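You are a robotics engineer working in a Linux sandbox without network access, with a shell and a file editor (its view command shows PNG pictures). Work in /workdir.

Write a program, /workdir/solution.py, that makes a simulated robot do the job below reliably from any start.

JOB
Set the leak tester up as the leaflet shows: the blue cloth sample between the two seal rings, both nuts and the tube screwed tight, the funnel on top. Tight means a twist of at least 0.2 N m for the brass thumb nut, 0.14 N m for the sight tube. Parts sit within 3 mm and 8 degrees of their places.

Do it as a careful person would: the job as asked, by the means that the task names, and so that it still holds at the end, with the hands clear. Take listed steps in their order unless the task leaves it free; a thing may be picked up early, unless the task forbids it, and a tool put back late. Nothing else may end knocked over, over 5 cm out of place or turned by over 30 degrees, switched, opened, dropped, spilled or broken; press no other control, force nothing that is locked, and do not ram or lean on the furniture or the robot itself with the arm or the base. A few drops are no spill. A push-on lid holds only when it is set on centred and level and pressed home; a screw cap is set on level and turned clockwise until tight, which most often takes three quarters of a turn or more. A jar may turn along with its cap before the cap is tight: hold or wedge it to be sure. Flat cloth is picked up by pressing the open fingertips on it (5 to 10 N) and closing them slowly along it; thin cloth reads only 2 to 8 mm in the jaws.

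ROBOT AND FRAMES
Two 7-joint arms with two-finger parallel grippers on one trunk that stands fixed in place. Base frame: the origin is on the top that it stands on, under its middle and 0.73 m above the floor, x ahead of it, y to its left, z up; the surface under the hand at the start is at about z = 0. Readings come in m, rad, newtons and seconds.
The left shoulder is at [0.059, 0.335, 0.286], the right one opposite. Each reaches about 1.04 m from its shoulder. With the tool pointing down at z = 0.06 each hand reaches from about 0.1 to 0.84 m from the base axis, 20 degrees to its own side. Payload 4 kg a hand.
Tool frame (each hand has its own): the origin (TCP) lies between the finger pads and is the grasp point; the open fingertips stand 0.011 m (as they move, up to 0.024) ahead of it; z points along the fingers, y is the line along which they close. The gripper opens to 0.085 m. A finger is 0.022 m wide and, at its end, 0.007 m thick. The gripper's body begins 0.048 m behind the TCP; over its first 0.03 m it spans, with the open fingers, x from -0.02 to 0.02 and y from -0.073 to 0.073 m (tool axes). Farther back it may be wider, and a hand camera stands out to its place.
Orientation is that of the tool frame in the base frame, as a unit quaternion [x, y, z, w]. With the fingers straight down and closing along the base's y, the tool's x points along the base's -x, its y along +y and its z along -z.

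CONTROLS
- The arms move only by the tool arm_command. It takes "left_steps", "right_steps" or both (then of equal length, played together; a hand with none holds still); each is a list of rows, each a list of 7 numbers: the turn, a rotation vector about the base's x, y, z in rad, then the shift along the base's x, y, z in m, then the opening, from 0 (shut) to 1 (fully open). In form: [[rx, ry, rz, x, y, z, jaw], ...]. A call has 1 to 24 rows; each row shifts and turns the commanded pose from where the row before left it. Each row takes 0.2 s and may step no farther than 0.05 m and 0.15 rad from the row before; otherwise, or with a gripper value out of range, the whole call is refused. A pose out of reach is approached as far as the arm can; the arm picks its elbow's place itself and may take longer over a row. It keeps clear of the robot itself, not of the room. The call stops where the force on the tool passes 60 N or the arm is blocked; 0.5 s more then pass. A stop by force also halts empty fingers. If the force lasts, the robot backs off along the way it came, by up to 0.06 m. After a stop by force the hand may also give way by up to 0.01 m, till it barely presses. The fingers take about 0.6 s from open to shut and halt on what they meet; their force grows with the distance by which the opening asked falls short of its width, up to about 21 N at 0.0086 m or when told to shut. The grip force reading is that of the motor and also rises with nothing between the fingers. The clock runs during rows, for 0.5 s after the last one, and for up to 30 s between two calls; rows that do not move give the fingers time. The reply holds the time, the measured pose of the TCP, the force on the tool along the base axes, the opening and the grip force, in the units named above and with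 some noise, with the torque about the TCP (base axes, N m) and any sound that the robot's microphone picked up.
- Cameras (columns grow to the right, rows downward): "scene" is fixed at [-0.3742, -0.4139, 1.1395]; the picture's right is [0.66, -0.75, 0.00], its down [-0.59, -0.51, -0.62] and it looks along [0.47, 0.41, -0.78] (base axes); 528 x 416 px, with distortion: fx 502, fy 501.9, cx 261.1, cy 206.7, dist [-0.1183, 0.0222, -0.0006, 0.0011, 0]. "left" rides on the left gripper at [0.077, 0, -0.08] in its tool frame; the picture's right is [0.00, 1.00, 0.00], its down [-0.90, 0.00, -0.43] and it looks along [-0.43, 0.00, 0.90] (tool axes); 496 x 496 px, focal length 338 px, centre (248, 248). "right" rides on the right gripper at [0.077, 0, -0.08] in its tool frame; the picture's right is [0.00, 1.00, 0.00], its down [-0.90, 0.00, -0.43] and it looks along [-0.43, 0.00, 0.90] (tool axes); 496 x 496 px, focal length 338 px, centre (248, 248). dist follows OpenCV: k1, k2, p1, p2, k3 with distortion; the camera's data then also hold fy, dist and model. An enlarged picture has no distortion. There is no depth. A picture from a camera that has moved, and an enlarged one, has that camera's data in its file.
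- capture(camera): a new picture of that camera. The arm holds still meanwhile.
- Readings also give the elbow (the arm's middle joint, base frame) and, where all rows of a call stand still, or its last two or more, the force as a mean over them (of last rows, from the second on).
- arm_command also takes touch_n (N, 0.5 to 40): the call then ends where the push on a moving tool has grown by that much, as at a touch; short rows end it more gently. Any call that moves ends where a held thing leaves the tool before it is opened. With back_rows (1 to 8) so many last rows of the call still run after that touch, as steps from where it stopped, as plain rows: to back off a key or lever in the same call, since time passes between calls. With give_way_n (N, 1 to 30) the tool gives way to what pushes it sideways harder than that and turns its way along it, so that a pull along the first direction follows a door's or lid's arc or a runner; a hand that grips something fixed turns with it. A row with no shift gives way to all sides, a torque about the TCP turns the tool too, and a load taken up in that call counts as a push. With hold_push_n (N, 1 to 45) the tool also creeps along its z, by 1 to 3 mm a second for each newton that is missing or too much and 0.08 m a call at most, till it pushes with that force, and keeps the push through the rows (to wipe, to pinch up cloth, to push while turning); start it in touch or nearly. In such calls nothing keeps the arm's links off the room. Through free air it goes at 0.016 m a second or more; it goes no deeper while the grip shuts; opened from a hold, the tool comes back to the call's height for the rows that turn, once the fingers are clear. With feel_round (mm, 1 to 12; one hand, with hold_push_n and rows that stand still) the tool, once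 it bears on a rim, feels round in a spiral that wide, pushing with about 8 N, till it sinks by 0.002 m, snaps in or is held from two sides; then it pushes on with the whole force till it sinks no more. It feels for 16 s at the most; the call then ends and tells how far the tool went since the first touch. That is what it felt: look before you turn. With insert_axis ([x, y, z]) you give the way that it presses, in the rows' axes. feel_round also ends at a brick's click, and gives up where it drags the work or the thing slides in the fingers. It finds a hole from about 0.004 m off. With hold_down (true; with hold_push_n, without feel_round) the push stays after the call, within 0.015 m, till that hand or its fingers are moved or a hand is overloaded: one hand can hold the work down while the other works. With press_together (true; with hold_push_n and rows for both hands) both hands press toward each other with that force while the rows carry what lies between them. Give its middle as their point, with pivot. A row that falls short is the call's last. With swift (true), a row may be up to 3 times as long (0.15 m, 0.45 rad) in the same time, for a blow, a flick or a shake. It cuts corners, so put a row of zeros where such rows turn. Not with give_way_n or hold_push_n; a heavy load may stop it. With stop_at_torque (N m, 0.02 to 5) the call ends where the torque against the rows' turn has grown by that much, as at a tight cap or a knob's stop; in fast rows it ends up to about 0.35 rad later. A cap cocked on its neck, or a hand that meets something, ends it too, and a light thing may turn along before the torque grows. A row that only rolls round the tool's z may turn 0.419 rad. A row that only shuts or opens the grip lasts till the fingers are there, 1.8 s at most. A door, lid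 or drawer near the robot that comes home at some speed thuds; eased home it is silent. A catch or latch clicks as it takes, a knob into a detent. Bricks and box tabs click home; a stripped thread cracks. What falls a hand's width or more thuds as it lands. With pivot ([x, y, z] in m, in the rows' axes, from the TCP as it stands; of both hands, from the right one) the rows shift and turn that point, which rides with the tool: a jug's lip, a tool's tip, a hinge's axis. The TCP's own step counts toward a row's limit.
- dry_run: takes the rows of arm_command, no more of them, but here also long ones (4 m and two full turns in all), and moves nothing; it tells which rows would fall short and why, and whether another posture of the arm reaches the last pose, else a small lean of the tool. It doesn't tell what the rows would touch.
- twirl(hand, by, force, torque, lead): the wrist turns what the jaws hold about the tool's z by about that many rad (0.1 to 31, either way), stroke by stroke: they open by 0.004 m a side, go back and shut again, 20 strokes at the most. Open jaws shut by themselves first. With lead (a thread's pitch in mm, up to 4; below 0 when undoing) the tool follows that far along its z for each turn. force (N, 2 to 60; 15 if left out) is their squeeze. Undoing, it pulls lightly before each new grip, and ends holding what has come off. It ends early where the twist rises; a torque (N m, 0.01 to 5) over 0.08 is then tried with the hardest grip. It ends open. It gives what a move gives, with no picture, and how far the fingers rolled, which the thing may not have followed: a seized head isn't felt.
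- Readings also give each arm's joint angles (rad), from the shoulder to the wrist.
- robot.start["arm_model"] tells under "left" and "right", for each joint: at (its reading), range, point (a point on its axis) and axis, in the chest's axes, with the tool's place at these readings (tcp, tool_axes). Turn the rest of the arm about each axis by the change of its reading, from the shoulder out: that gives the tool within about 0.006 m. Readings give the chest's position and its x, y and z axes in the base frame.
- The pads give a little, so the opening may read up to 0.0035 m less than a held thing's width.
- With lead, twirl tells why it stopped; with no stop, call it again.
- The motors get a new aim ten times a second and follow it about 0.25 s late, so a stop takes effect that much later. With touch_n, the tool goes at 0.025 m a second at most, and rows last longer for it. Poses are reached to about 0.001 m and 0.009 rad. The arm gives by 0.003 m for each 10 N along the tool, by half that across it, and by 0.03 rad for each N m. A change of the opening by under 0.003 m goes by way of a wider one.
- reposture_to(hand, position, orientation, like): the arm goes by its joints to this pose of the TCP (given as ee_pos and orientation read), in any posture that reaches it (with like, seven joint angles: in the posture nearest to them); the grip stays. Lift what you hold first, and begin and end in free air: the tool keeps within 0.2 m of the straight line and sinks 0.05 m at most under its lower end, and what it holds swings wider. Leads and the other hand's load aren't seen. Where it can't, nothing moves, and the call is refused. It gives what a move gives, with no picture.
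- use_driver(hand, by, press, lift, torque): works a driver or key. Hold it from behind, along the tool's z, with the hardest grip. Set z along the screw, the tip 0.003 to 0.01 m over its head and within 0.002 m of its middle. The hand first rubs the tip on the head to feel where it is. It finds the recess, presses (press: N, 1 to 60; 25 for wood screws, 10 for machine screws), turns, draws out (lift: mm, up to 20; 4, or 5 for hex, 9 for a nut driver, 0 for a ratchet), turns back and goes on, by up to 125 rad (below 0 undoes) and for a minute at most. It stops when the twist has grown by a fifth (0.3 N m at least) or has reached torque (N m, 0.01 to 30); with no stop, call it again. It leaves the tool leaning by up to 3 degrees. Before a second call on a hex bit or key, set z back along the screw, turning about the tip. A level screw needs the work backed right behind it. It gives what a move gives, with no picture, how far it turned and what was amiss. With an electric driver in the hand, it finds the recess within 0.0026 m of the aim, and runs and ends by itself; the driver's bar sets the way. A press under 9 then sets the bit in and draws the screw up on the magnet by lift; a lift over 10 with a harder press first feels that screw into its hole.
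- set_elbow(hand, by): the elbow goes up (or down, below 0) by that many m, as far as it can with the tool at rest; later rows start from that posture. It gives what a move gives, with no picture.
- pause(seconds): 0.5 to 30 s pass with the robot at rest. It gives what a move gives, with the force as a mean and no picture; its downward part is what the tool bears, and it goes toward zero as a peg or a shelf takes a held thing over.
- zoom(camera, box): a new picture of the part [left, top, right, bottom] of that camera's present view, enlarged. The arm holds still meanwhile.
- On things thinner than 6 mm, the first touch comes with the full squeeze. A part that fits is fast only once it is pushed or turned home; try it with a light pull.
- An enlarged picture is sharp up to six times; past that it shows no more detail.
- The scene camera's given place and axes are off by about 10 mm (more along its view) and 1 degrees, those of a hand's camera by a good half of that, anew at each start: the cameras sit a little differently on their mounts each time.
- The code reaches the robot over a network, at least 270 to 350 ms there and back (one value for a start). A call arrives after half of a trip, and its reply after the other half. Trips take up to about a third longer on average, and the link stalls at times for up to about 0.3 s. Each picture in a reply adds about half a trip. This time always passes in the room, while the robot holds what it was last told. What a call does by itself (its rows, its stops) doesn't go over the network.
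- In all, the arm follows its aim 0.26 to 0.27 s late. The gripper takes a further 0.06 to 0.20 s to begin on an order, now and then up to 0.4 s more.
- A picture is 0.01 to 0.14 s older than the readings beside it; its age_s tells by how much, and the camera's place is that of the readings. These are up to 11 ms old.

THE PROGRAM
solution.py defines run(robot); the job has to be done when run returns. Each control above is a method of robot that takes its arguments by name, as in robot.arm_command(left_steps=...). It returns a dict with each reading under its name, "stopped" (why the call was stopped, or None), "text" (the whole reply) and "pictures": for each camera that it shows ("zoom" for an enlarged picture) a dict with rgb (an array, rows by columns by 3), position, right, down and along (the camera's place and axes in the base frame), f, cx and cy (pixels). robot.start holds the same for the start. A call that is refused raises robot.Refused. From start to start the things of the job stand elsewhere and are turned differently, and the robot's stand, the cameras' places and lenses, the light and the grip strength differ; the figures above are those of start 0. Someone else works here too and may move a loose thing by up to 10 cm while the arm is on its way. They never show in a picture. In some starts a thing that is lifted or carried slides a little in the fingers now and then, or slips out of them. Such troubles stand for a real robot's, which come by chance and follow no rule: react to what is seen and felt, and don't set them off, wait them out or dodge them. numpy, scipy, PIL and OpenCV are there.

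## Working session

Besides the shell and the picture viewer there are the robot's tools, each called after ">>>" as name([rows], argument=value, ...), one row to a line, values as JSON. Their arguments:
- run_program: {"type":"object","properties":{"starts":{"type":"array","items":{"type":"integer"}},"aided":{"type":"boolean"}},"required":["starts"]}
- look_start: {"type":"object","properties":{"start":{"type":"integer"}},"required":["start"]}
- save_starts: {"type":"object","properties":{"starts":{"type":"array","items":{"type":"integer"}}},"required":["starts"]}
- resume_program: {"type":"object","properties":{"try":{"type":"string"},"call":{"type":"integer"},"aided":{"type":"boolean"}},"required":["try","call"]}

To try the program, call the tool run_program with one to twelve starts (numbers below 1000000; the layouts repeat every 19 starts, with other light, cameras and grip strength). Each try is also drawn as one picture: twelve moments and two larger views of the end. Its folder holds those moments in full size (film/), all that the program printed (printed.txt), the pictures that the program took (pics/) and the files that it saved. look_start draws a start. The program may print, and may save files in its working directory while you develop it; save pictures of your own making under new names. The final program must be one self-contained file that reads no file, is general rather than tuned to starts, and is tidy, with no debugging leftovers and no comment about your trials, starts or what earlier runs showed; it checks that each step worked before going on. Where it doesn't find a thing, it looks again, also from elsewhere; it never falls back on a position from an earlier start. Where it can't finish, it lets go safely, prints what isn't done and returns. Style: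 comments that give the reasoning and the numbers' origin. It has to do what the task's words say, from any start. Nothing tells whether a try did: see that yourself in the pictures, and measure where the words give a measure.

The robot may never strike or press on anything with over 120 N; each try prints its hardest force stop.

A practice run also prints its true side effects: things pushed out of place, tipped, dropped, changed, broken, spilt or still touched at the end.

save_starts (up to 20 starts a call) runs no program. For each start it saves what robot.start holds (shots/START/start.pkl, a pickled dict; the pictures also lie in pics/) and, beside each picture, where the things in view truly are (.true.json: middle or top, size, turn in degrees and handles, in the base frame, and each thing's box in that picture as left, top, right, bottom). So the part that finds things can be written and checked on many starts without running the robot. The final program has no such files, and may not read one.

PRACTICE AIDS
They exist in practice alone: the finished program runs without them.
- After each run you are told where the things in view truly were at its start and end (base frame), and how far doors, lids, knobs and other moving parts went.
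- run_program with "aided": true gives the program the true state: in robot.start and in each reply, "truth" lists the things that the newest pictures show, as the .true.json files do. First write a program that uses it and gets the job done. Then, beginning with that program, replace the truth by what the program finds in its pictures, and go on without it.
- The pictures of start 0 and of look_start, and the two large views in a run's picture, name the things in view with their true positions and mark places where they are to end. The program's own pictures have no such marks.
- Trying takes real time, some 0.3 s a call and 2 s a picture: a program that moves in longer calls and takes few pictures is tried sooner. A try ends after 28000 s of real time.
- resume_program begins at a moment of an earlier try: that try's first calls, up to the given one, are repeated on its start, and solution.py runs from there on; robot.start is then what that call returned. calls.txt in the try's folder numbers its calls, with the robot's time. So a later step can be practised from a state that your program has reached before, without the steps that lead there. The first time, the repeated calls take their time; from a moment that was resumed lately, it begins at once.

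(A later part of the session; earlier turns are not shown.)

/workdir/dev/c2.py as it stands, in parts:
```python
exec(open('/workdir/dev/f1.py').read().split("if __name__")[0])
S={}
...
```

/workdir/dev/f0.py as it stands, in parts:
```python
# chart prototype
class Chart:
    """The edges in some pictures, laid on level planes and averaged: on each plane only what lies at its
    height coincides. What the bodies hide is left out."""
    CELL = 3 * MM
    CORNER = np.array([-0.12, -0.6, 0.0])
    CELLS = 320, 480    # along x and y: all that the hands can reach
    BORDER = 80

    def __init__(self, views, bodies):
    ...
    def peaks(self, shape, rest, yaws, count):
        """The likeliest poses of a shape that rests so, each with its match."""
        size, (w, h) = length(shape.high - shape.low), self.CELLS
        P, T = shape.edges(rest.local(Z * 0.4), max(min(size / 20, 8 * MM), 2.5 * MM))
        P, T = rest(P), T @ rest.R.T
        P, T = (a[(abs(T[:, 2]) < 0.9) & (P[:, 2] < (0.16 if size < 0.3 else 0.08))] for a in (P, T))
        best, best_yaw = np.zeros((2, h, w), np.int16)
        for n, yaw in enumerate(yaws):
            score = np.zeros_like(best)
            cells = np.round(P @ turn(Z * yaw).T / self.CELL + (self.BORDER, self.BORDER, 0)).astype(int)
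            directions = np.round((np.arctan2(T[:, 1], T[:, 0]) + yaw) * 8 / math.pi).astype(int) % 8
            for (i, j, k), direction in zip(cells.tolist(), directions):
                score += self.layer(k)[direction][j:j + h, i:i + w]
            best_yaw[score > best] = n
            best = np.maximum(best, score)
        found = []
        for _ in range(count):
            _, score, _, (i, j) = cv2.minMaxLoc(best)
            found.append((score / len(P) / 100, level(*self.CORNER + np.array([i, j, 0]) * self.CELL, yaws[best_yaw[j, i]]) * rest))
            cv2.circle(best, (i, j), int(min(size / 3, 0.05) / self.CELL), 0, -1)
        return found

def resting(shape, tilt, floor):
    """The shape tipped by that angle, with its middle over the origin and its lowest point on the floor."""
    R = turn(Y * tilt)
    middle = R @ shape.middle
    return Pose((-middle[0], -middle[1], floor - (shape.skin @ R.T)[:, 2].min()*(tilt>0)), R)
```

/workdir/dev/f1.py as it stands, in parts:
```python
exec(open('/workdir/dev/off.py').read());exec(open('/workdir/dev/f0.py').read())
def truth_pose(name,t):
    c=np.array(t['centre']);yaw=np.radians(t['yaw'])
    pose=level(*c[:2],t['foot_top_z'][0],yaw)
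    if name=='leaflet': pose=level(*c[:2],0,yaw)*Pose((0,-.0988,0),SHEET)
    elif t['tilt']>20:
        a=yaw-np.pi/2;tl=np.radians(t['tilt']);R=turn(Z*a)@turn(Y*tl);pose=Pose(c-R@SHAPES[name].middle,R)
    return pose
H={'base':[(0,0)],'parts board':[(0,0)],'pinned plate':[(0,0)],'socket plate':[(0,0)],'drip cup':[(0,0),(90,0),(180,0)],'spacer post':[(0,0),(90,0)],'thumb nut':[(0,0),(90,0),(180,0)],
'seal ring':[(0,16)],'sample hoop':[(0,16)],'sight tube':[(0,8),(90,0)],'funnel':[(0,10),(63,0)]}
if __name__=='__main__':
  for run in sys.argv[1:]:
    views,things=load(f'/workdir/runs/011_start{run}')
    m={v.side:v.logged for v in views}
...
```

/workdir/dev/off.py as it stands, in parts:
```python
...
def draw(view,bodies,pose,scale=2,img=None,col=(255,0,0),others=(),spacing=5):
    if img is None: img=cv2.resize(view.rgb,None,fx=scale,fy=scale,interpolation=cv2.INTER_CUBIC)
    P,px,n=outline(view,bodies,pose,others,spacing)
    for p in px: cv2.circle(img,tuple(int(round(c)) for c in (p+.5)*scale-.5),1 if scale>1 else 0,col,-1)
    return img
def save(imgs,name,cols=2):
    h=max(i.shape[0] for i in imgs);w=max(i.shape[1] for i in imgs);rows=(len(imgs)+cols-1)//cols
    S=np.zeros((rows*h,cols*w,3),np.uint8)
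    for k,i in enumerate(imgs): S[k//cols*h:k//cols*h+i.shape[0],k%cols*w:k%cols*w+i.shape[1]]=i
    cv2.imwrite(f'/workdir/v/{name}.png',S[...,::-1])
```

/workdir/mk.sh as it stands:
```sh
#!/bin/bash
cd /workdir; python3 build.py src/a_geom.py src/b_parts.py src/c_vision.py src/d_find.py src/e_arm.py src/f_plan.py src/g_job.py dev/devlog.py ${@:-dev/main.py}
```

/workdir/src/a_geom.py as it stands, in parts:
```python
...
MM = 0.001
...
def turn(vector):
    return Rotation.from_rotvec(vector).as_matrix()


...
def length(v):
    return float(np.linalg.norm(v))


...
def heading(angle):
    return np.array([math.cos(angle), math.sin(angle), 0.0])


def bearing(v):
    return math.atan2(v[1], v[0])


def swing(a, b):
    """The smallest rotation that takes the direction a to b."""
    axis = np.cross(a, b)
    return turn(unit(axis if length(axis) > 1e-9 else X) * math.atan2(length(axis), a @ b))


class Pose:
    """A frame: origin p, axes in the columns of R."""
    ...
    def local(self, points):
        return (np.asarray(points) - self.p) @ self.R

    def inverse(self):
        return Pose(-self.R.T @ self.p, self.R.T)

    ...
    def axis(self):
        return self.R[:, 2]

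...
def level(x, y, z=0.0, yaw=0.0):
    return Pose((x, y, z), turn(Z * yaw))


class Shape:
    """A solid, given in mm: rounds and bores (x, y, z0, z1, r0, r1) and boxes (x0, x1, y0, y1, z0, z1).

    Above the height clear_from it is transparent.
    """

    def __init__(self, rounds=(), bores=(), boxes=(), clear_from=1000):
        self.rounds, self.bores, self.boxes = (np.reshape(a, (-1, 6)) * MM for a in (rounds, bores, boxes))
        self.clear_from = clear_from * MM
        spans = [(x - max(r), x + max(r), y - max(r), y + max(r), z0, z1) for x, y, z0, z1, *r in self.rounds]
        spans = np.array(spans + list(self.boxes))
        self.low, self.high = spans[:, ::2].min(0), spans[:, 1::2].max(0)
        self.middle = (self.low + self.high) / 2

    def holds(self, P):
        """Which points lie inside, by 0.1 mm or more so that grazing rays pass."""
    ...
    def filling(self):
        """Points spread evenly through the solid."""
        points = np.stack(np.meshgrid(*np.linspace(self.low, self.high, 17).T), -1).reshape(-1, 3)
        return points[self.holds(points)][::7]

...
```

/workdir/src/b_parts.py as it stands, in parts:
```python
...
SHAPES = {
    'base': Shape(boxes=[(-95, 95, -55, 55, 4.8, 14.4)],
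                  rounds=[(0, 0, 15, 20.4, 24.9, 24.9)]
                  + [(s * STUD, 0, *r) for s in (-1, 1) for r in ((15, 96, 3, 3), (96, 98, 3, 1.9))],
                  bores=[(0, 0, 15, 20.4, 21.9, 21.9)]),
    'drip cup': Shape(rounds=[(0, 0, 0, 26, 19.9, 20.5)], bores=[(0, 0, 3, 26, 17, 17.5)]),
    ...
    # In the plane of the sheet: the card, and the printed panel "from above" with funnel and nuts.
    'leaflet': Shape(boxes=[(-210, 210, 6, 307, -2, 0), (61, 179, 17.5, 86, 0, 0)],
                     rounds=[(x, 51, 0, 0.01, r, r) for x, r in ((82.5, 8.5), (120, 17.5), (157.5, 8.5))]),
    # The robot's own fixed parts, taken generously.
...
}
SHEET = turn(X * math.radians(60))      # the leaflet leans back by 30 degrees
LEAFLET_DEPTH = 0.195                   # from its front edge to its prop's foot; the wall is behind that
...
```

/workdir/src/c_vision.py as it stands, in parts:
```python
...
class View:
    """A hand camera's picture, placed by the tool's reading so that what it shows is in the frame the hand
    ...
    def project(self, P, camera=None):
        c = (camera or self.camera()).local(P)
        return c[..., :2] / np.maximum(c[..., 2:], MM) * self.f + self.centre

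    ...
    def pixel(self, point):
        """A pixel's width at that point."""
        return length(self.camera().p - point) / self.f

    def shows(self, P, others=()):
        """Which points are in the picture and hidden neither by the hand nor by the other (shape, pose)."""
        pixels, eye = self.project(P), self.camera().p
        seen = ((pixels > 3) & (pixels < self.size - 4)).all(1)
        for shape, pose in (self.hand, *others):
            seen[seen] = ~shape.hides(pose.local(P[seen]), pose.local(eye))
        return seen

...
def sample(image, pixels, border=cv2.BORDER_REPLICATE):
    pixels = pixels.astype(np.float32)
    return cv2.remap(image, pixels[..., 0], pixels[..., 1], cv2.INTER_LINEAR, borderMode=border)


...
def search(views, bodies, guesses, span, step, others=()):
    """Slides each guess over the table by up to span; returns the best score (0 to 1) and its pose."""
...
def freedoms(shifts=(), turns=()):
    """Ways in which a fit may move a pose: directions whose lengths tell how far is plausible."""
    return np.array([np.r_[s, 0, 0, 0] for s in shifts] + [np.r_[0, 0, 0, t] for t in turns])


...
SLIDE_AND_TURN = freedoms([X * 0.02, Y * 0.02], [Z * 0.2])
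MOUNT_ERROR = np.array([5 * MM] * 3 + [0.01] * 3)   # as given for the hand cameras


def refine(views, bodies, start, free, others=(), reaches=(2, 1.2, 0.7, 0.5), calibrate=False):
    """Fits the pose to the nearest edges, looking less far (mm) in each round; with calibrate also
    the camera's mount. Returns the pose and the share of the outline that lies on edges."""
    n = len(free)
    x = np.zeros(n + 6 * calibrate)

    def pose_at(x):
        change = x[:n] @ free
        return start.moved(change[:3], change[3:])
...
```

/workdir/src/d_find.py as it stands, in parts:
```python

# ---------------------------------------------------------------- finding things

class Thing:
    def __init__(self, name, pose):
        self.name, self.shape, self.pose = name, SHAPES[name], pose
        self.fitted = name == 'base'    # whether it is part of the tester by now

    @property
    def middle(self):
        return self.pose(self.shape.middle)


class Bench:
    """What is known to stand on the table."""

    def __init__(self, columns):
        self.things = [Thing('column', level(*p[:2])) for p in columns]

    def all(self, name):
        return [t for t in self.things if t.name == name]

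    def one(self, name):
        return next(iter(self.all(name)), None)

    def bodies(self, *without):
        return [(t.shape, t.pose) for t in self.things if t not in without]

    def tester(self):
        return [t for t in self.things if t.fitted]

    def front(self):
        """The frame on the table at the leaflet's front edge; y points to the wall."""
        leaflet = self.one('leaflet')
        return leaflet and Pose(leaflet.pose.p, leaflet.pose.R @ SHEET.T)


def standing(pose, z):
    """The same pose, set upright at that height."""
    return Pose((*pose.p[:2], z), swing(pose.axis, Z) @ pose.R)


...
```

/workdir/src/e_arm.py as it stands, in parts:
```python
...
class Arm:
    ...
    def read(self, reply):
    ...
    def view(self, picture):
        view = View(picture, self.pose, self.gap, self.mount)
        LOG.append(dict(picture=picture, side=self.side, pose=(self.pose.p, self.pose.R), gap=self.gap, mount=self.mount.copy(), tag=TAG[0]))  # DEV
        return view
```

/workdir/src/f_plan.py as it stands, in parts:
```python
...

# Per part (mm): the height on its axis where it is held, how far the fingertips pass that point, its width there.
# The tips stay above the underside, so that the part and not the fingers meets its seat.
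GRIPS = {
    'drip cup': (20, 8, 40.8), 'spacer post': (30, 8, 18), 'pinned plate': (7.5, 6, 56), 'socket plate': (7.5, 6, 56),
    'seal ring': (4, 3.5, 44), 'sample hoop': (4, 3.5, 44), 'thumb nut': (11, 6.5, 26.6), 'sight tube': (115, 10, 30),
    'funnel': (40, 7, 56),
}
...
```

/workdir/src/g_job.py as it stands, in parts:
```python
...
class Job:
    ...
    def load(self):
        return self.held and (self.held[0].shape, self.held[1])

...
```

```bash
cd /workdir && python3 - <<'E'
s=open('src/a_geom.py').read()
s=s.replace('''    Above the height clear_from it is transparent.
    """

    def __init__(self, rounds=(), bores=(), boxes=(), clear_from=1000):''','''    Above the height clear_from it is transparent. Its colour is taken within the box patch, else all over.
    """

    def __init__(self, rounds=(), bores=(), boxes=(), clear_from=1000, patch=None):''')
s=s.replace('''        self.middle = (self.low + self.high) / 2
''','''        self.middle, self.size = (self.low + self.high) / 2, length(self.high - self.low)
        self.patch = np.reshape(patch, (3, 2)).T * MM if patch else (self.low, self.high)
''')
s=s.replace('''        """Points spread evenly through the solid."""
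        points = np.stack(np.meshgrid(*np.linspace(self.low, self.high, 17).T), -1).reshape(-1, 3)
        return points[self.holds(points)][::7]''','''        """Some 150 points spread through the solid."""
        points = np.random.default_rng(0).uniform(*self.patch, (5000, 3))
        return points[self.holds(points)][:150]''')
open('src/a_geom.py','w').write(s)
s=open('src/b_parts.py').read()
s=s.replace('''(61, 179, 17.5, 86, 0, 0)],
''','''(61, 179, 17.5, 86, 0, 0)], patch=(108, 132, 39, 63, -2, 0),
''')
s=s.replace('''SHEET = turn(''','''# Per thing: its tint (see View.tints), and the tilts in degrees at which it can rest.
LOOKS = {
    'leaflet': ((-0.8, 0.67, -0.6), [0]), 'base': ((-0.7, 0, 0), [0]), 'parts board': ((-0.5, 0.25, -0.3), [0]),
    'pinned plate': ((0.3, 0.03, -0.08), [0]), 'socket plate': ((-0.4, 0, 0), [0]),
    'funnel': ((-0.75, 0.7, -0.9), [0, 63, 180]), 'sample hoop': ((-0.7, -0.1, 0.7), [0]),
    'seal ring': ((-1.15, 0.07, -0.07), [0]), 'thumb nut': ((-0.3, 0.23, -0.9), [0, 90, 180]),
    'sight tube': ((-0.3, -0.08, 0), [0, 90]), 'drip cup': ((-0.1, 0, -0.05), [0, 90, 180]),
    'spacer post': ((0, -0.07, 0), [0, 90]),
}
TINT_RANGE = 0.5, 0.25, 0.4     # what light and camera can change
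# The heights of the level tops on which another thing can lie.
TOPS = {'parts board': (8, 12, 16), 'base': (15,), 'pinned plate': (9,), 'socket plate': (9,)}
SHEET = turn(''')
open('src/b_parts.py','w').write(s)
f0=open('dev/f0.py').read()
chart=f0[f0.index('class Chart'):f0.index('def resting')].replace("size, (w, h) = length(shape.high - shape.low), self.CELLS","size, (w, h) = shape.size, self.CELLS")
open('src/d_find.py','w').write('''

# ---------------------------------------------------------------- finding things

class Thing:
    def __init__(self, name, pose):
        self.name, self.shape, self.pose = name, SHAPES[name], pose
        self.fitted = name == 'base'    # whether it is part of the tester by now

    @property
    def middle(self):
        return self.pose(self.shape.middle)

    def overlaps(self, other):
        return any(a.shape.holds(a.pose.local(b.pose(b.shape.filling))).mean() > 0.12
                   for a, b in ((self, other), (other, self)))


class Bench:
    """What is known to stand on the table."""

    def __init__(self, columns):
        self.things = [Thing('column', level(*p[:2])) for p in columns]

    def all(self, name):
        return [t for t in self.things if t.name == name]

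    def one(self, name):
        return next(iter(self.all(name)), None)

    def bodies(self, *without):
        return [(t.shape, t.pose) for t in self.things if t not in without]

    def tester(self):
        return [t for t in self.things if t.fitted]

    def front(self):
        """The frame on the table at the leaflet's front edge; y points to the wall."""
        leaflet = self.one('leaflet')
        return leaflet and Pose(leaflet.pose.p, leaflet.pose.R @ SHEET.T)

    def floors(self, thing, anywhere=False):
        """The heights at which a thing can rest where it is, or anywhere."""
        heights = {0.0}
        for other in self.things if thing.name in GRIPS else ():
            beyond = abs(other.pose.local(thing.middle)[:2]) - other.shape.high[:2]
            if other is not thing and (anywhere or beyond.max() < 0.01):
                heights |= {round(other.pose.p[2] + z * MM, 3) for z in TOPS.get(other.name, ())}
        return sorted(heights)


'''+chart+'''
def resting(name, tilt, floor=0.0):
    """The thing tipped by that angle, with its middle over the origin and its lowest point on the floor."""
    if name == 'leaflet':
        return Pose(R=SHEET)
    shape, R = SHAPES[name], turn(Y * tilt)
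    sunk = (shape.skin @ R[2]).min() if tilt else 0.0
    return Pose(Z * (floor - sunk) - R @ shape.middle * (1, 1, 0), R)


def standing(pose, z):
    """The same pose, set upright at that height."""
    return Pose((*pose.p[:2], z), swing(pose.axis, Z) @ pose.R)


def is_round(thing):
    """Whether it looks the same when turned on the table."""
    return not len(thing.shape.boxes) and abs(thing.pose.axis[2]) > 0.9


def locate(bench, thing, views, span, loose=1.0):
    """Measures a thing that is within span of its known pose. Returns the pose and how well it fits."""
    shape, others = thing.shape, bench.bodies(thing)
    body = [(shape, Pose())]
    turns = [0.0] if is_round(thing) else np.arange(-3, 4) * span / 3 / shape.size
    about = Pose(thing.middle)
    guesses = [about * level(0, 0, 0, a) * about.inverse() * thing.pose for a in turns]
    _, pose = search(views, body, guesses, span, span / 12, others)
    if thing.name not in GRIPS:
        return refine(views, body, pose, SLIDE_AND_TURN, others, (5, 3, 2, 1.5))
    free = freedoms([X * 0.01, Y * 0.01, Z * 0.004], [X * 0.1, Y * 0.1, Z * 0.1])
    pose, fit = refine(views, body, pose, free, others, (3, 2, 1.5, 1))
    pose, fit = refine(views, body, pose, free, others)
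    z = min(bench.floors(thing), key=lambda z: abs(pose.p[2] - z))
    if abs(pose.p[2] - z) < 2.5 * MM and pose.axis[2] > math.cos(0.08):
        return refine(views, body, standing(pose, z), SLIDE_AND_TURN, others)
    return pose, fit


def likeness(bench, thing, views):
    """How well the pictures bear out a thing near that pose (0 to 1). Sets the pose to the one measured."""
    P, others = thing.pose(thing.shape.filling), bench.bodies(thing)
    shown = [(view, P[view.shows(P, others)]) for view in views]
    shown = sorted(((view, Q) for view, Q in shown if len(Q) > len(P) / 2),
                   key=lambda entry: entry[0].pixel(thing.middle) / len(entry[1]))[:4]
    if not shown:
        return 0.0
    tint = np.median([np.median(sample(view.tints, view.project(Q)[None])[0], 0) for view, Q in shown], 0)
    if (abs(tint - LOOKS[thing.name][0]) > TINT_RANGE).any():
        return 0.0
    views = [view for view, _ in shown]
    thing.pose, fit = locate(bench, thing, views, 6 * MM)
    thing.dev = fit, len(views)  # DEV
    return search(views, [(thing.shape, Pose())], [thing.pose], 0, 1, others)[0]


def find(bench, chart, name):
    """The things of that name that the chart's pictures may show, with their likeness, best first."""
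    guesses = []
    for tilt, floor in itertools.product(np.radians(LOOKS[name][1]), bench.floors(Thing(name, Pose()), anywhere=True)):
        model = Thing(name, resting(name, tilt, floor))
        yaws = [0.0] if is_round(model) else np.arange(0, 2 * math.pi, 0.014 / min(model.shape.size, 0.35))
        for match, pose in chart.peaks(model.shape, model.pose, yaws, 5):
            thing = Thing(name, pose)
            if match > 0.3 and floor in bench.floors(thing) and not any(map(thing.overlaps, bench.things)):
                guesses.append((match, thing))
    views = [view for view, _ in chart.sources]
    found = [(likeness(bench, thing, views), thing) for _, thing in guesses]
    for match, thing in guesses: thing.match = match  # DEV
    return sorted(found, key=lambda entry: -entry[0])
''')
s=open('src/f_plan.py').read()
a=s.index("# Per part (mm)");b=s.index("PLAY =")
g=s[a:b]
open('src/f_plan.py','w').write(s[:a]+s[b:])
s=open('src/b_parts.py').read()
s=s.replace("SHEET = turn(",g+"SHEET = turn(")
open('src/b_parts.py','w').write(s)
E
cat > dev/f3.py <<'E'
exec(open('/workdir/dev/f1.py').read().split("if __name__")[0].replace("exec(open('/workdir/dev/f0.py').read())",""))
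for run in sys.argv[1:]:
    views,things=load(f'/workdir/runs/011_start{run}')
    m={v.side:v.logged for v in views}
    for v in views: v.mount=m[v.side]
    vs=[v for v in views if v.tag!='calib']
    bench=Bench([(0,0),(.06,.33),(.06,-.33)]);T0=time.time()
    for name in LOOKS:
        t0=time.time()
        if name in('leaflet','base'): chart=Chart(vs if name=='base' else vs[:2],bench.bodies())
        f=find(bench,chart,name);n=2 if name in('seal ring','thumb nut','spacer post') else 1
        out=[]
        for sc,th in f:
            if sc<=0 or any(map(th.overlaps,bench.things)) and sc<.3: continue
            tp=min((truth_pose(name,t) for k,t in things if k==name),key=lambda p:length(p(th.shape.middle)-th.middle))
            e=length(tp(th.shape.middle)-th.middle)*1e3;ang=np.degrees(np.arccos(min(1,tp.axis@th.pose.axis)))
            ov=any(map(th.overlaps,bench.things))
            if n and not ov: bench.things.append(th);n-=1;out.append('[%.2f m%.2f f%.2f e%.0f a%.0f]'%(sc,th.match,th.dev[0],e,ang))
            elif ang>10 or e>6: out.append('%.2f%s(m%.2f f%.2f t%d)'%(sc,'o' if ov else '',th.match,th.dev[0],np.degrees(np.arccos(th.pose.axis[2]))))
        print('%-12s %2d %.1fs'%(name,len(f),time.time()-t0),*out[:5])
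    print(run,time.time()-T0)
E
python3 dev/f3.py 24 23
```

```text
leaflet       5 3.6s [0.89 m0.70 f0.86 e1 a0]
base          5 4.8s [0.85 m0.75 f0.89 e0 a0] 0.23(m0.33 f0.20 t0) 0.22(m0.33 f0.19 t0)
parts board   4 5.2s [0.76 m0.74 f0.74 e0 a0] 0.38o(m0.36 f0.38 t0) 0.33o(m0.33 f0.35 t0)
pinned plate  2 4.9s [0.75 m0.58 f0.83 e0 a0]
socket plate 10 9.1s [0.74 m0.72 f0.81 e1 a0] 0.38(m0.42 f0.34 t0) 0.34(m0.36 f0.28 t0) 0.34(m0.38 f0.28 t0) 0.29(m0.37 f0.29 t7)
funnel       30 11.0s [0.86 m0.83 f0.79 e1 a0] 0.63o(m0.68 f0.48 t0) 0.38o(m0.46 f0.42 t62)
sample hoop   6 0.8s [0.95 m0.91 f0.95 e1 a0]
seal ring     5 0.9s [0.89 m0.86 f0.88 e0 a0] [0.85 m0.84 f0.85 e0 a0]
thumb nut    14 2.3s [0.80 m0.72 f0.79 e0 a7] [0.80 m0.69 f0.77 e1 a8] 0.58o(m0.62 f0.54 t171) 0.55o(m0.62 f0.55 t169)
sight tube    6 5.9s [0.62 m0.57 f0.75 e1 a0] 0.37(m0.42 f0.38 t88) 0.33(m0.42 f0.42 t0) 0.32(m0.36 f0.39 t0)
drip cup      9 3.7s [0.86 m0.82 f0.87 e0 a0] 0.81o(m0.91 f0.82 t178) 0.65o(m0.48 f0.56 t173) 0.32(m0.42 f0.44 t86) 0.31o(m0.40 f0.42 t92)/workdir/dev/f3.py:19: RuntimeWarning: invalid value encountered in arccos
  elif ang>10 or e>6: out.append('%.2f%s(m%.2f f%.2f t%d)'%(sc,'o' if ov else '',th.match,th.dev[0],np.degrees(np.arccos(th.pose.axis[2]))))
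Traceback (most recent call last):
  File "/workdir/dev/f3.py", line 19, in <module>
    elif ang>10 or e>6: out.append('%.2f%s(m%.2f f%.2f t%d)'%(sc,'o' if ov else '',th.match,th.dev[0],np.degrees(np.arccos(th.pose.axis[2]))))
                                   ~~~~~~~~~~~~~~~~~~~~~~~~~^~~~~~~~~~~~~~~~~~~~~~~~~~~~~~~~~~~~~~~~~~~~~~~~~~~~~~~~~~~~~~~~~~~~~~~~~~~~~~~~~
ValueError: cannot convert float NaN to integer
```

```bash
cd /workdir && python3 - <<'E'
s=open('src/d_find.py').read()
a=s.index("def locate(")
s=s[:a]+'''def at_rest(bench, thing, pose):
    """The nearest pose in which the thing rests on something level."""
    tilt = min(np.radians(LOOKS[thing.name][1]), key=lambda tilt: abs(math.cos(tilt) - pose.axis[2]))
    middle, axis = pose(thing.shape.middle), heading(bearing(pose.axis)) * math.sin(tilt) + Z * math.cos(tilt)
    R = swing(pose.axis, axis) @ pose.R
    heights = [resting(thing.name, tilt, floor)(thing.shape.middle)[2] for floor in bench.floors(thing)]
    middle[2] = min(heights, key=lambda z: abs(z - middle[2]))
    return Pose(middle - R @ thing.shape.middle, R)


def locate(bench, thing, views, span):
    """Measures a thing that is within span of its known pose. Returns the pose and how well it matches."""
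    body, others = [(thing.shape, Pose())], bench.bodies(thing)

    def fitted(start, free, *rounds):
        for reaches in rounds:
            start, _ = refine(views, body, start, free, others, reaches)
        return start, search(views, body, [start], 0, 1, others)[0]

    turns = [0.0] if is_round(thing) else np.arange(-3, 4) * span / 3 / thing.shape.size
    about = Pose(thing.middle)
    guesses = [about * level(0, 0, 0, a) * about.inverse() * thing.pose for a in turns]
    _, pose = search(views, body, guesses, span, span / 12, others)
    if thing.name not in GRIPS:
        return fitted(pose, SLIDE_AND_TURN, (5, 3, 2, 1.5))
    free = fitted(pose, freedoms([X * 0.01, Y * 0.01, Z * 0.004], [X * 0.1, Y * 0.1, Z * 0.1]), COARSE, FINE)
    flat = fitted(at_rest(bench, thing, free[0]), SLIDE_AND_TURN, COARSE, FINE)
    return free if free[1] > flat[1] + 0.06 else flat   # it may lean on something, but must show that clearly


def likeness(bench, thing, views):
    """How well the pictures bear out a thing near its pose (0 to 1). Sets the pose to the one measured."""
    P, others = thing.pose(thing.shape.filling), bench.bodies(thing)
    shown = [(view, P[view.shows(P, others)]) for view in views]
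    shown = sorted(((view, Q) for view, Q in shown if len(Q) > len(P) / 2),
                   key=lambda entry: entry[0].pixel(thing.middle) / len(entry[1]))[:4]
    if not shown:
        return 0.0
    tint = np.median([np.median(sample(view.tints, view.project(Q)[None])[0], 0) for view, Q in shown], 0)
    if (abs(tint - LOOKS[thing.name][0]) > TINT_RANGE).any():
        return 0.0
    thing.pose, match = locate(bench, thing, [view for view, _ in shown], 6 * MM)
    return match


def find(bench, chart, name, count):
    """Adds to the bench up to so many more things of that name, as far as the chart's pictures show them."""
    def clear(thing, others):
        return not any(map(thing.overlaps, [*bench.things, *others]))

    def best(least):
        chosen = []
        for match, thing in sorted(found, key=lambda entry: -entry[0]):
            if match > least and clear(thing, chosen):
                chosen.append(thing)
        return chosen[:count]

    found = []
    views = [view for view, _ in chart.sources]
    for tilt, floor in itertools.product(np.radians(LOOKS[name][1]), bench.floors(Thing(name, Pose()), anywhere=True)):
        model = Thing(name, resting(name, tilt, floor))
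        yaws = np.arange(0, math.pi * (1 if name in SAME_BOTH_WAYS else 2), 0.014 / min(model.shape.size, 0.35))
        for match, pose in chart.peaks(model.shape, model.pose, [0.0] if is_round(model) else yaws, 5):
            thing = Thing(name, pose)
            if match > 0.35 and floor in bench.floors(thing) and clear(thing, []):
                found.append((likeness(bench, thing, views), thing))
                thing.dev = found[-1][0], match  # DEV
        if len(best(0.7)) == count:     # beyond doubt: the rarer ways to rest needn't be tried
            break
    bench.dev = found  # DEV
    bench.things += best(0.5)
'''
open('src/d_find.py','w').write(s)
s=open('src/c_vision.py').read()
s=s.replace("MOUNT_ERROR = np","COARSE, FINE = (3, 2, 1.5, 1), (2, 1.2, 0.7, 0.5)\nMOUNT_ERROR = np").replace("reaches=(2, 1.2, 0.7, 0.5)","reaches=FINE")
open('src/c_vision.py','w').write(s)
s=open('src/b_parts.py').read()
s=s.replace("TINT_RANGE =","SAME_BOTH_WAYS = 'base', 'pinned plate', 'socket plate', 'spacer post'\nTINT_RANGE =")
open('src/b_parts.py','w').write(s)
E
cat > dev/f3.py <<'E'
exec(open('/workdir/dev/f1.py').read().split("if __name__")[0].replace("exec(open('/workdir/dev/f0.py').read())",""))
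cv2.setNumThreads(1)
def report(bench,name,things):
    out=[]
    for th in bench.all(name):
        tp=min((truth_pose(name,t) for k,t in things if k==name),key=lambda p:length(p(th.shape.middle)-th.middle))
        e=length(tp(th.shape.middle)-th.middle)*1e3;ang=np.degrees(np.arccos(min(1,tp.axis@th.pose.axis)))
        out.append('%.2f'%th.dev[0]+(' E%.0f A%.0f'%(e,ang) if e>2.5 or ang>2 else ''))
    fal=[sc for sc,th in bench.dev if not any(th.overlaps(o) for o in bench.things)]
    return name.split()[-1][:4]+' '+','.join(out or ['NONE'])+('(%.2f)'%max(fal) if fal and max(fal)>.35 else '')
if __name__=='__main__':
  for run in sys.argv[2:]:
    views,things=load(f'/workdir/runs/011_start{run}')
    m={v.side:v.logged for v in views}
    for v in views: v.mount=m[v.side]
    vs=[v for v in views if v.tag!='calib'][:int(sys.argv[1])]
    bench=Bench([(0,0),(.06,.33),(.06,-.33)]);T0=time.time();out=[]
    for name in LOOKS:
        if name in('leaflet','base'): chart=Chart(vs if name=='base' else vs[:2],bench.bodies())
        find(bench,chart,name,2 if name in('seal ring','thumb nut','spacer post') else 1)
        out.append(report(bench,name,things))
    print(run,*out,'%.0fs'%(time.time()-T0),flush=True)
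E
export OMP_NUM_THREADS=1 OPENBLAS_NUM_THREADS=1; (python3 dev/f3.py 20 20 22 23 24 25 26 & python3 dev/f3.py 20 27 29 30 32 34 36; wait) 2>&1
```

```text
20 leaf 0.92 base 0.79 boar 0.71 plat 0.71 plat 0.73 funn 0.86 hoop 0.94 ring 0.85,0.80 nut 0.78,0.77 tube 0.74 cup 0.83 post 0.62,0.59(0.42) 21s
27 leaf 0.63 base 0.79 boar 0.61 E4 A0 plat 0.75 plat 0.72 funn 0.62 E3 A0 hoop 0.79 E6 A8 ring 0.75 E5 A0,0.64 E3 A0 nut 0.80,0.74 tube 0.50 E5 A0 cup 0.79 post 0.63,0.55 31s
22 leaf 0.90 base 0.87 boar 0.70 plat 0.75 plat 0.76 funn 0.87 hoop 0.93 ring 0.86,0.86 nut 0.76,0.73 tube 0.75 cup 0.80 post 0.63,0.61 22s
29 leaf 0.93 base 0.86 boar 0.74 plat 0.75 plat 0.76 funn 0.83 E3 A0 hoop 0.95 ring 0.91,0.86 nut 0.80,0.79 tube 0.57 cup 0.84 post 0.69,0.67 26s
23 leaf 0.92 base 0.81 boar 0.76 plat 0.74 plat 0.76 funn 0.67 E1 A124 hoop 0.96 ring 0.91,0.90 nut 0.77,0.76 tube 0.75 cup 0.85 post 0.64,0.63 30s
30 leaf 0.84 base 0.78 boar 0.67 plat 0.71 plat 0.68(0.35) funn 0.85 hoop 0.92 ring 0.83,0.82 nut 0.76,0.74 tube 0.71 cup 0.76 post 0.59(0.48) 26s
24 leaf 0.89 base 0.84 boar 0.76 plat 0.75 plat 0.74(0.38) funn 0.86 hoop 0.95 ring 0.89,0.86 nut 0.80,0.78 tube 0.62(0.39) cup 0.86 post 0.64,0.64(0.41) 25s
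32 leaf 0.91 base 0.85 boar 0.70 plat 0.68 plat 0.72 funn 0.63 E1 A13 hoop 0.95 ring 0.88,0.81(0.62) nut 0.76,0.74 tube 0.72 cup 0.76 post 0.62,0.54 28s
25 leaf 0.91 base 0.83 boar 0.74 plat 0.76 plat 0.76 funn 0.85 hoop 0.94 ring 0.88,0.85 nut 0.71,0.71 tube 0.64 cup 0.76 post 0.68,0.64 19s
34 leaf 0.90 base 0.84 boar 0.72 plat 0.76 plat 0.72 funn 0.60 E1 A42 hoop 0.94 ring 0.89,0.85 nut 0.78,0.76 tube 0.70 cup 0.79 post 0.69,0.62 28s
26 leaf 0.84(0.43) base 0.85 boar 0.69 plat 0.76 plat 0.81 funn 0.85 hoop NONE ring 0.90,0.79 nut 0.80,0.80 tube 0.54(0.37) cup 0.78 post 0.66,0.63(0.51) 23s
36 leaf 0.91 base 0.88 boar 0.71 plat 0.78 plat 0.80 funn 0.83 hoop 0.95 ring 0.89,0.89 nut 0.81,0.79 tube 0.77 cup 0.82 post 0.72,0.65(0.42) 21s
```

```bash
cd /workdir && cat > dev/f4.py <<'E'
exec(open('/workdir/dev/f3.py').read().split("if __name__=='__main__':\n  for run in sys.argv[2:]")[0])
ims=[]
def crop(v,th,txt,draw_=True):
    im=draw(v,[(th.shape,Pose())],th.pose,3,spacing=4) if draw_ else cv2.resize(v.rgb,None,fx=3,fy=3)
    c=(v.project(th.middle)*3).astype(int).clip(165,496*3-165);im=im[c[1]-165:c[1]+165,c[0]-165:c[0]+165].copy()
    cv2.putText(im,txt,(3,12),0,.45,(255,255,0),1);ims.append(im)
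for run,name in (('26','sample hoop'),('30','spacer post'),('32','seal ring'),('26','spacer post'),('23','funnel'),('34','funnel')):
    views,things=load(f'/workdir/runs/011_start{run}')
    m={v.side:v.logged for v in views}
    for v in views: v.mount=m[v.side]
    vs=[v for v in views if v.tag!='calib']
    bench=Bench([(0,0),(.06,.33),(.06,-.33)])
    bench.things+=[Thing(n,truth_pose(n,t)) for n,t in things if n=='leaflet']
    chart=Chart(vs,bench.bodies())
    bench.things+=[Thing(n,truth_pose(n,t)) for n,t in things if n not in('leaflet',name)]
    find(bench,chart,name,2)
    show=[th for sc,th in bench.dev if sc>.45 and not any(n==name and length(th.middle-t['centre'])<.01 for n,t in things)][:1]
    show+=[Thing(name,truth_pose(n,t)) for n,t in things if n==name and not any(length(th.middle-t['centre'])<.01 for th in bench.all(name))]
    if name=='funnel': show=bench.all(name)[:1]
    for th in show:
        sv=[v for v in vs if v.shows(th.middle[None])[0]]
        print(run,name,th.middle,th.pose.axis,[v.i for v in sv],[v.shows(th.pose(th.shape.filling),bench.bodies(th)).mean().round(1) for v in sv])
        for v in sv[:3]: crop(v,th,f'{run} {name} {v.i}')
save(ims,'a',6)
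E
python3 dev/f4.py
```

```text
26 sample hoop [ 0.08 -0.09  0.02] [0. 0. 1.] [17, 18] [np.float64(0.6), np.float64(1.0)]
30 spacer post [0.02 0.09 0.02] [0. 0. 1.] [16, 17] [np.float64(1.0), np.float64(1.0)]
32 seal ring [0.29 0.06 0.02] [-0.  0.  1.] [0, 2, 4, 5, 18, 20] [np.float64(0.5), np.float64(0.7), np.float64(0.8), np.float64(0.7), np.float64(0.8), np.float64(0.6)]
26 spacer post [0.37 0.76 0.01] [-0.74  0.63  0.22] [5] [np.float64(1.0)]
23 funnel [ 0.44 -0.28  0.02] [ 0.78 -0.43  0.45] [1, 2, 3, 20, 21] [np.float64(1.0), np.float64(1.0), np.float64(1.0), np.float64(0.8), np.float64(1.0)]
34 funnel [ 0.34 -0.2   0.02] [ 0.47 -0.83  0.29] [1, 2, 3, 4, 19, 20, 21] [np.float64(1.0), np.float64(1.0), np.float64(1.0), np.float64(0.7), np.float64(1.0), np.float64(1.0), np.float64(1.0)]
```

View /workdir/v/a.png

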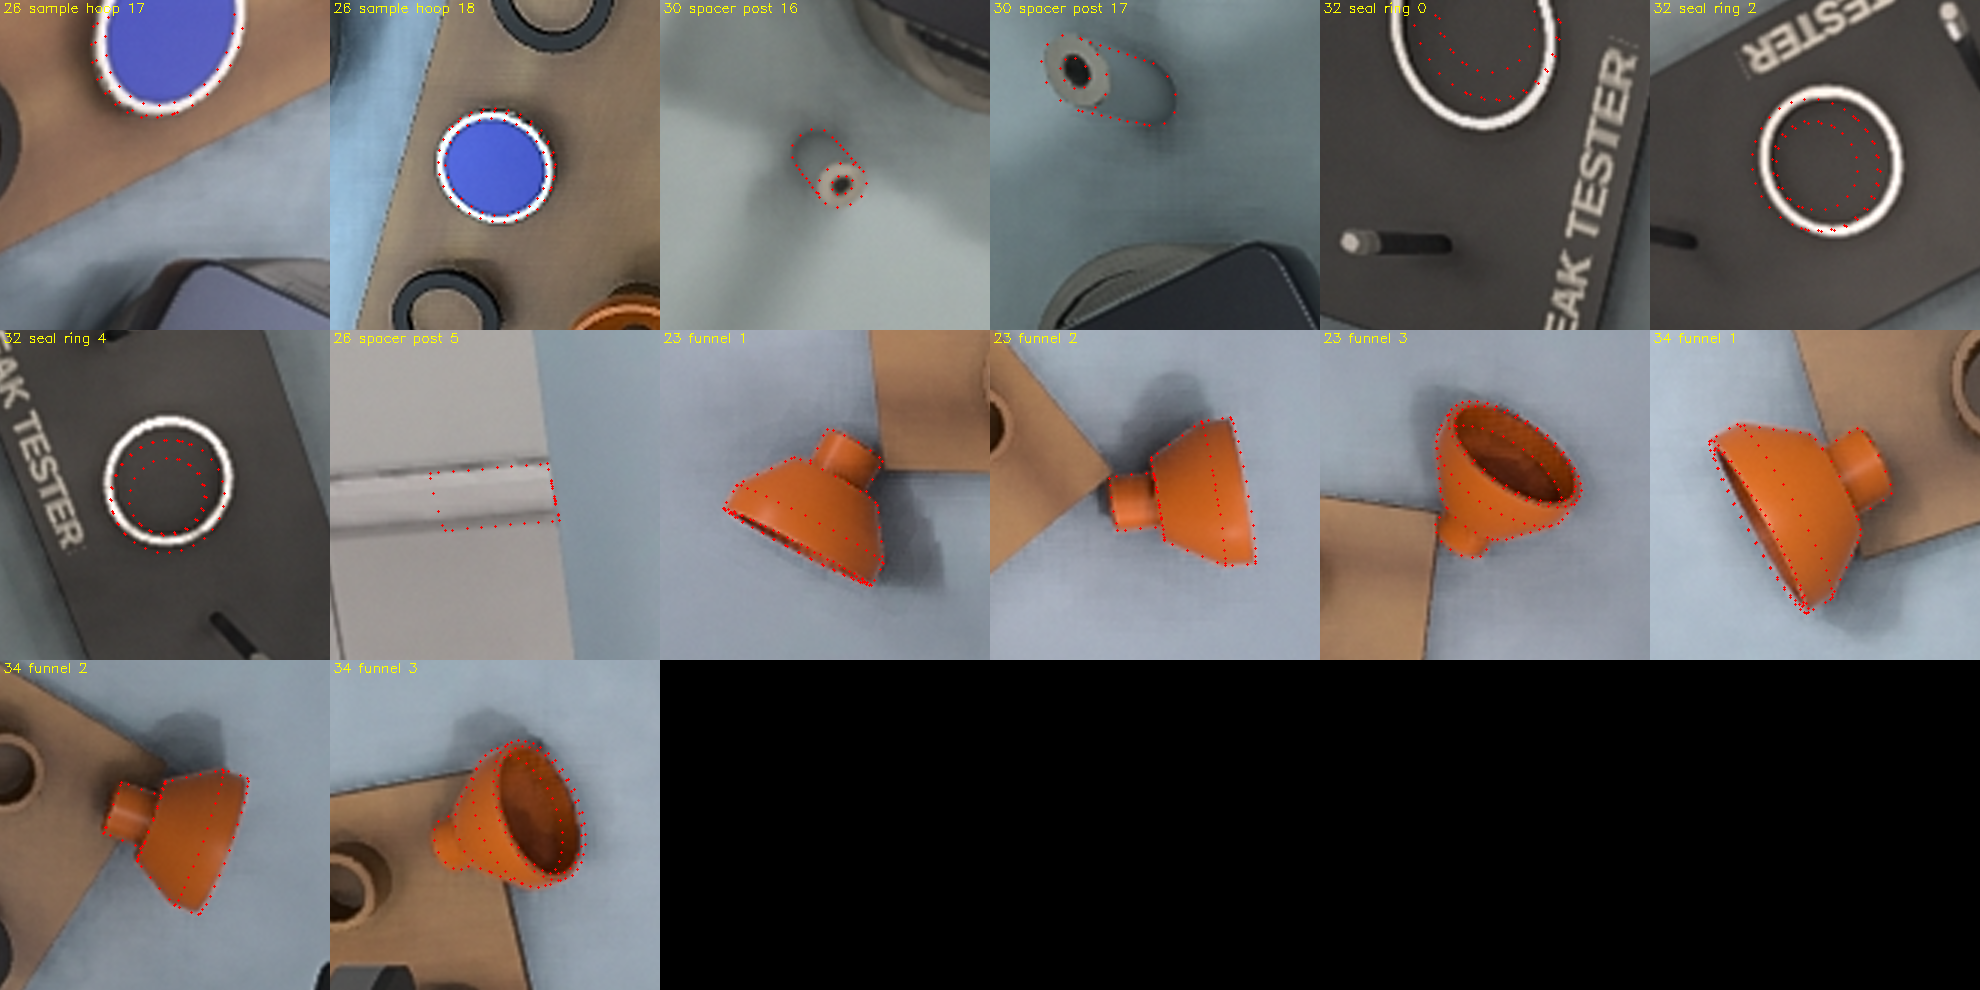

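```bash
cd /workdir && cat > dev/f5.py <<'E'
exec(open('/workdir/dev/f3.py').read().split("if __name__=='__main__':\n  for run in sys.argv[2:]")[0])
for run,name,fl in (('26','sample hoop',.016),('30','spacer post',0)):
    views,things=load(f'/workdir/runs/011_start{run}')
    m={v.side:v.logged for v in views}
    for v in views: v.mount=m[v.side]
    vs=[v for v in views if v.tag!='calib']
    bench=Bench([(0,0),(.06,.33),(.06,-.33)])
    bench.things+=[Thing(n,truth_pose(n,t)) for n,t in things if n=='leaflet']
    chart=Chart(vs,bench.bodies())
    bench.things+=[Thing(n,truth_pose(n,t)) for n,t in things if n not in('leaflet',name)]
    print([(round(s,2),p.p) for s,p in chart.peaks(SHAPES[name],resting(name,0,fl),[0],8)])
    for n,t in things:
        if n==name:
            th=Thing(name,truth_pose(n,t));print(likeness(bench,th,vs))
            for v in vs:
                P=th.pose(th.shape.filling);P=P[v.shows(P,bench.bodies())]
                if len(P)>50: print(v.i,np.median(sample(v.tints,v.project(P)[None])[0],0),search([v],[(th.shape,Pose())],[th.pose],0,1)[0],v.grain)
E
python3 dev/f5.py
```

```text
[(0.84, array([0.3 , 0.14, 0.02])), (0.84, array([ 0.08, -0.09,  0.02])), (0.81, array([0.68, 0.28, 0.02])), (0.78, array([ 0.13, -0.04,  0.02])), (0.77, array([0.32, 0.46, 0.02])), (0.72, array([ 0.03, -0.14,  0.02])), (0.57, array([0.05, 0.57, 0.02])), (0.5, array([0.52, 0.26, 0.02]))]
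0.9154411094192687
18 [-0.41 -0.19  0.54] 0.8827265952131393 1.2461363208159701
[(0.61, array([0.02, 0.09, 0.  ])), (0.61, array([ 0.11, -0.02,  0.  ])), (0.38, array([0.46, 0.4 , 0.  ])), (0.36, array([ 0.28, -0.21,  0.  ])), (0.32, array([0.04, 0.08, 0.  ])), (0.3, array([ 0.21, -0.09,  0.  ])), (0.3, array([ 0.28, -0.12,  0.  ])), (0.3, array([ 0.2 , -0.22,  0.  ]))]
0.597310327421949
2 [-0.26 -0.14  0.03] 0.5100477831729217 1.191767303289967
4 [-0.06 -0.06 -0.01] 0.5627900081947762 1.8014555556092549
16 [ 0.36  0.   -0.02] 0.44429307720161915 1.21533203125
17 [ 0.35 -0.04 -0.01] 0.5277267041976662 1.1105624009642803
0.484765599040584
16 [-0.27 -0.05 -0.02] 0.3972329931544438 1.21533203125
17 [-0.31 -0.14  0.02] 0.4772461266834724 1.1105624009642803
```

```bash
cd /workdir && cat >> dev/f5.py <<'E'
    if run=='26':
        th=Thing(name,chart.peaks(SHAPES[name],resting(name,0,fl),[0],8)[1][1]);print(th.pose.p,bench.floors(th),bench.floors(th,True),[o.name for o in bench.things if th.overlaps(o)])
        for v in vs:
            P=th.pose(th.shape.filling);P=P[v.shows(P,bench.bodies())]
            if len(P)>5: print(v.i,len(P),np.median(sample(v.tints,v.project(P)[None])[0],0))
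        print(likeness(bench,th,vs));break
E
python3 dev/f5.py | tail -5
```

```text
2 44 [-0.4  -0.16  0.45]
3 6 [-0.7   0.11 -0.09]
17 102 [-0.48 -0.07  0.67]
18 150 [-0.5  -0.21  0.72]
0.9208683155898308
```

```bash
cd /workdir && python3 dev/f5.py | tail -7 | head -2; cat >> dev/f5.py <<'E'
E
sed -i 's/print(likeness(bench,th,vs));break/print(likeness(bench,th,vs));find(bench,chart,name,1);print([(s,t.pose.p,t.pose.axis,[o.name for o in bench.things if t.overlaps(o)]) for s,t in bench.dev],bench.all(name));break/' dev/f5.py; python3 dev/f5.py | tail -1
```

```text
18 [-0.41 -0.19  0.54] 0.8827265952131393 1.2461363208159701
[ 0.08 -0.09  0.02] [0.0, np.float64(0.008), np.float64(0.012), np.float64(0.016)] [0.0, np.float64(0.008), np.float64(0.009), np.float64(0.012), np.float64(0.015), np.float64(0.016)] []
[(0.0, array([0.53, 0.26, 0.  ]), array([0., 0., 1.]), []), (0.0, array([0.3 , 0.14, 0.01]), array([0., 0., 1.]), []), (np.float64(0.9208683155898308), array([ 0.08, -0.09,  0.01]), array([ 0., -0.,  1.]), ['parts board'])] []
```

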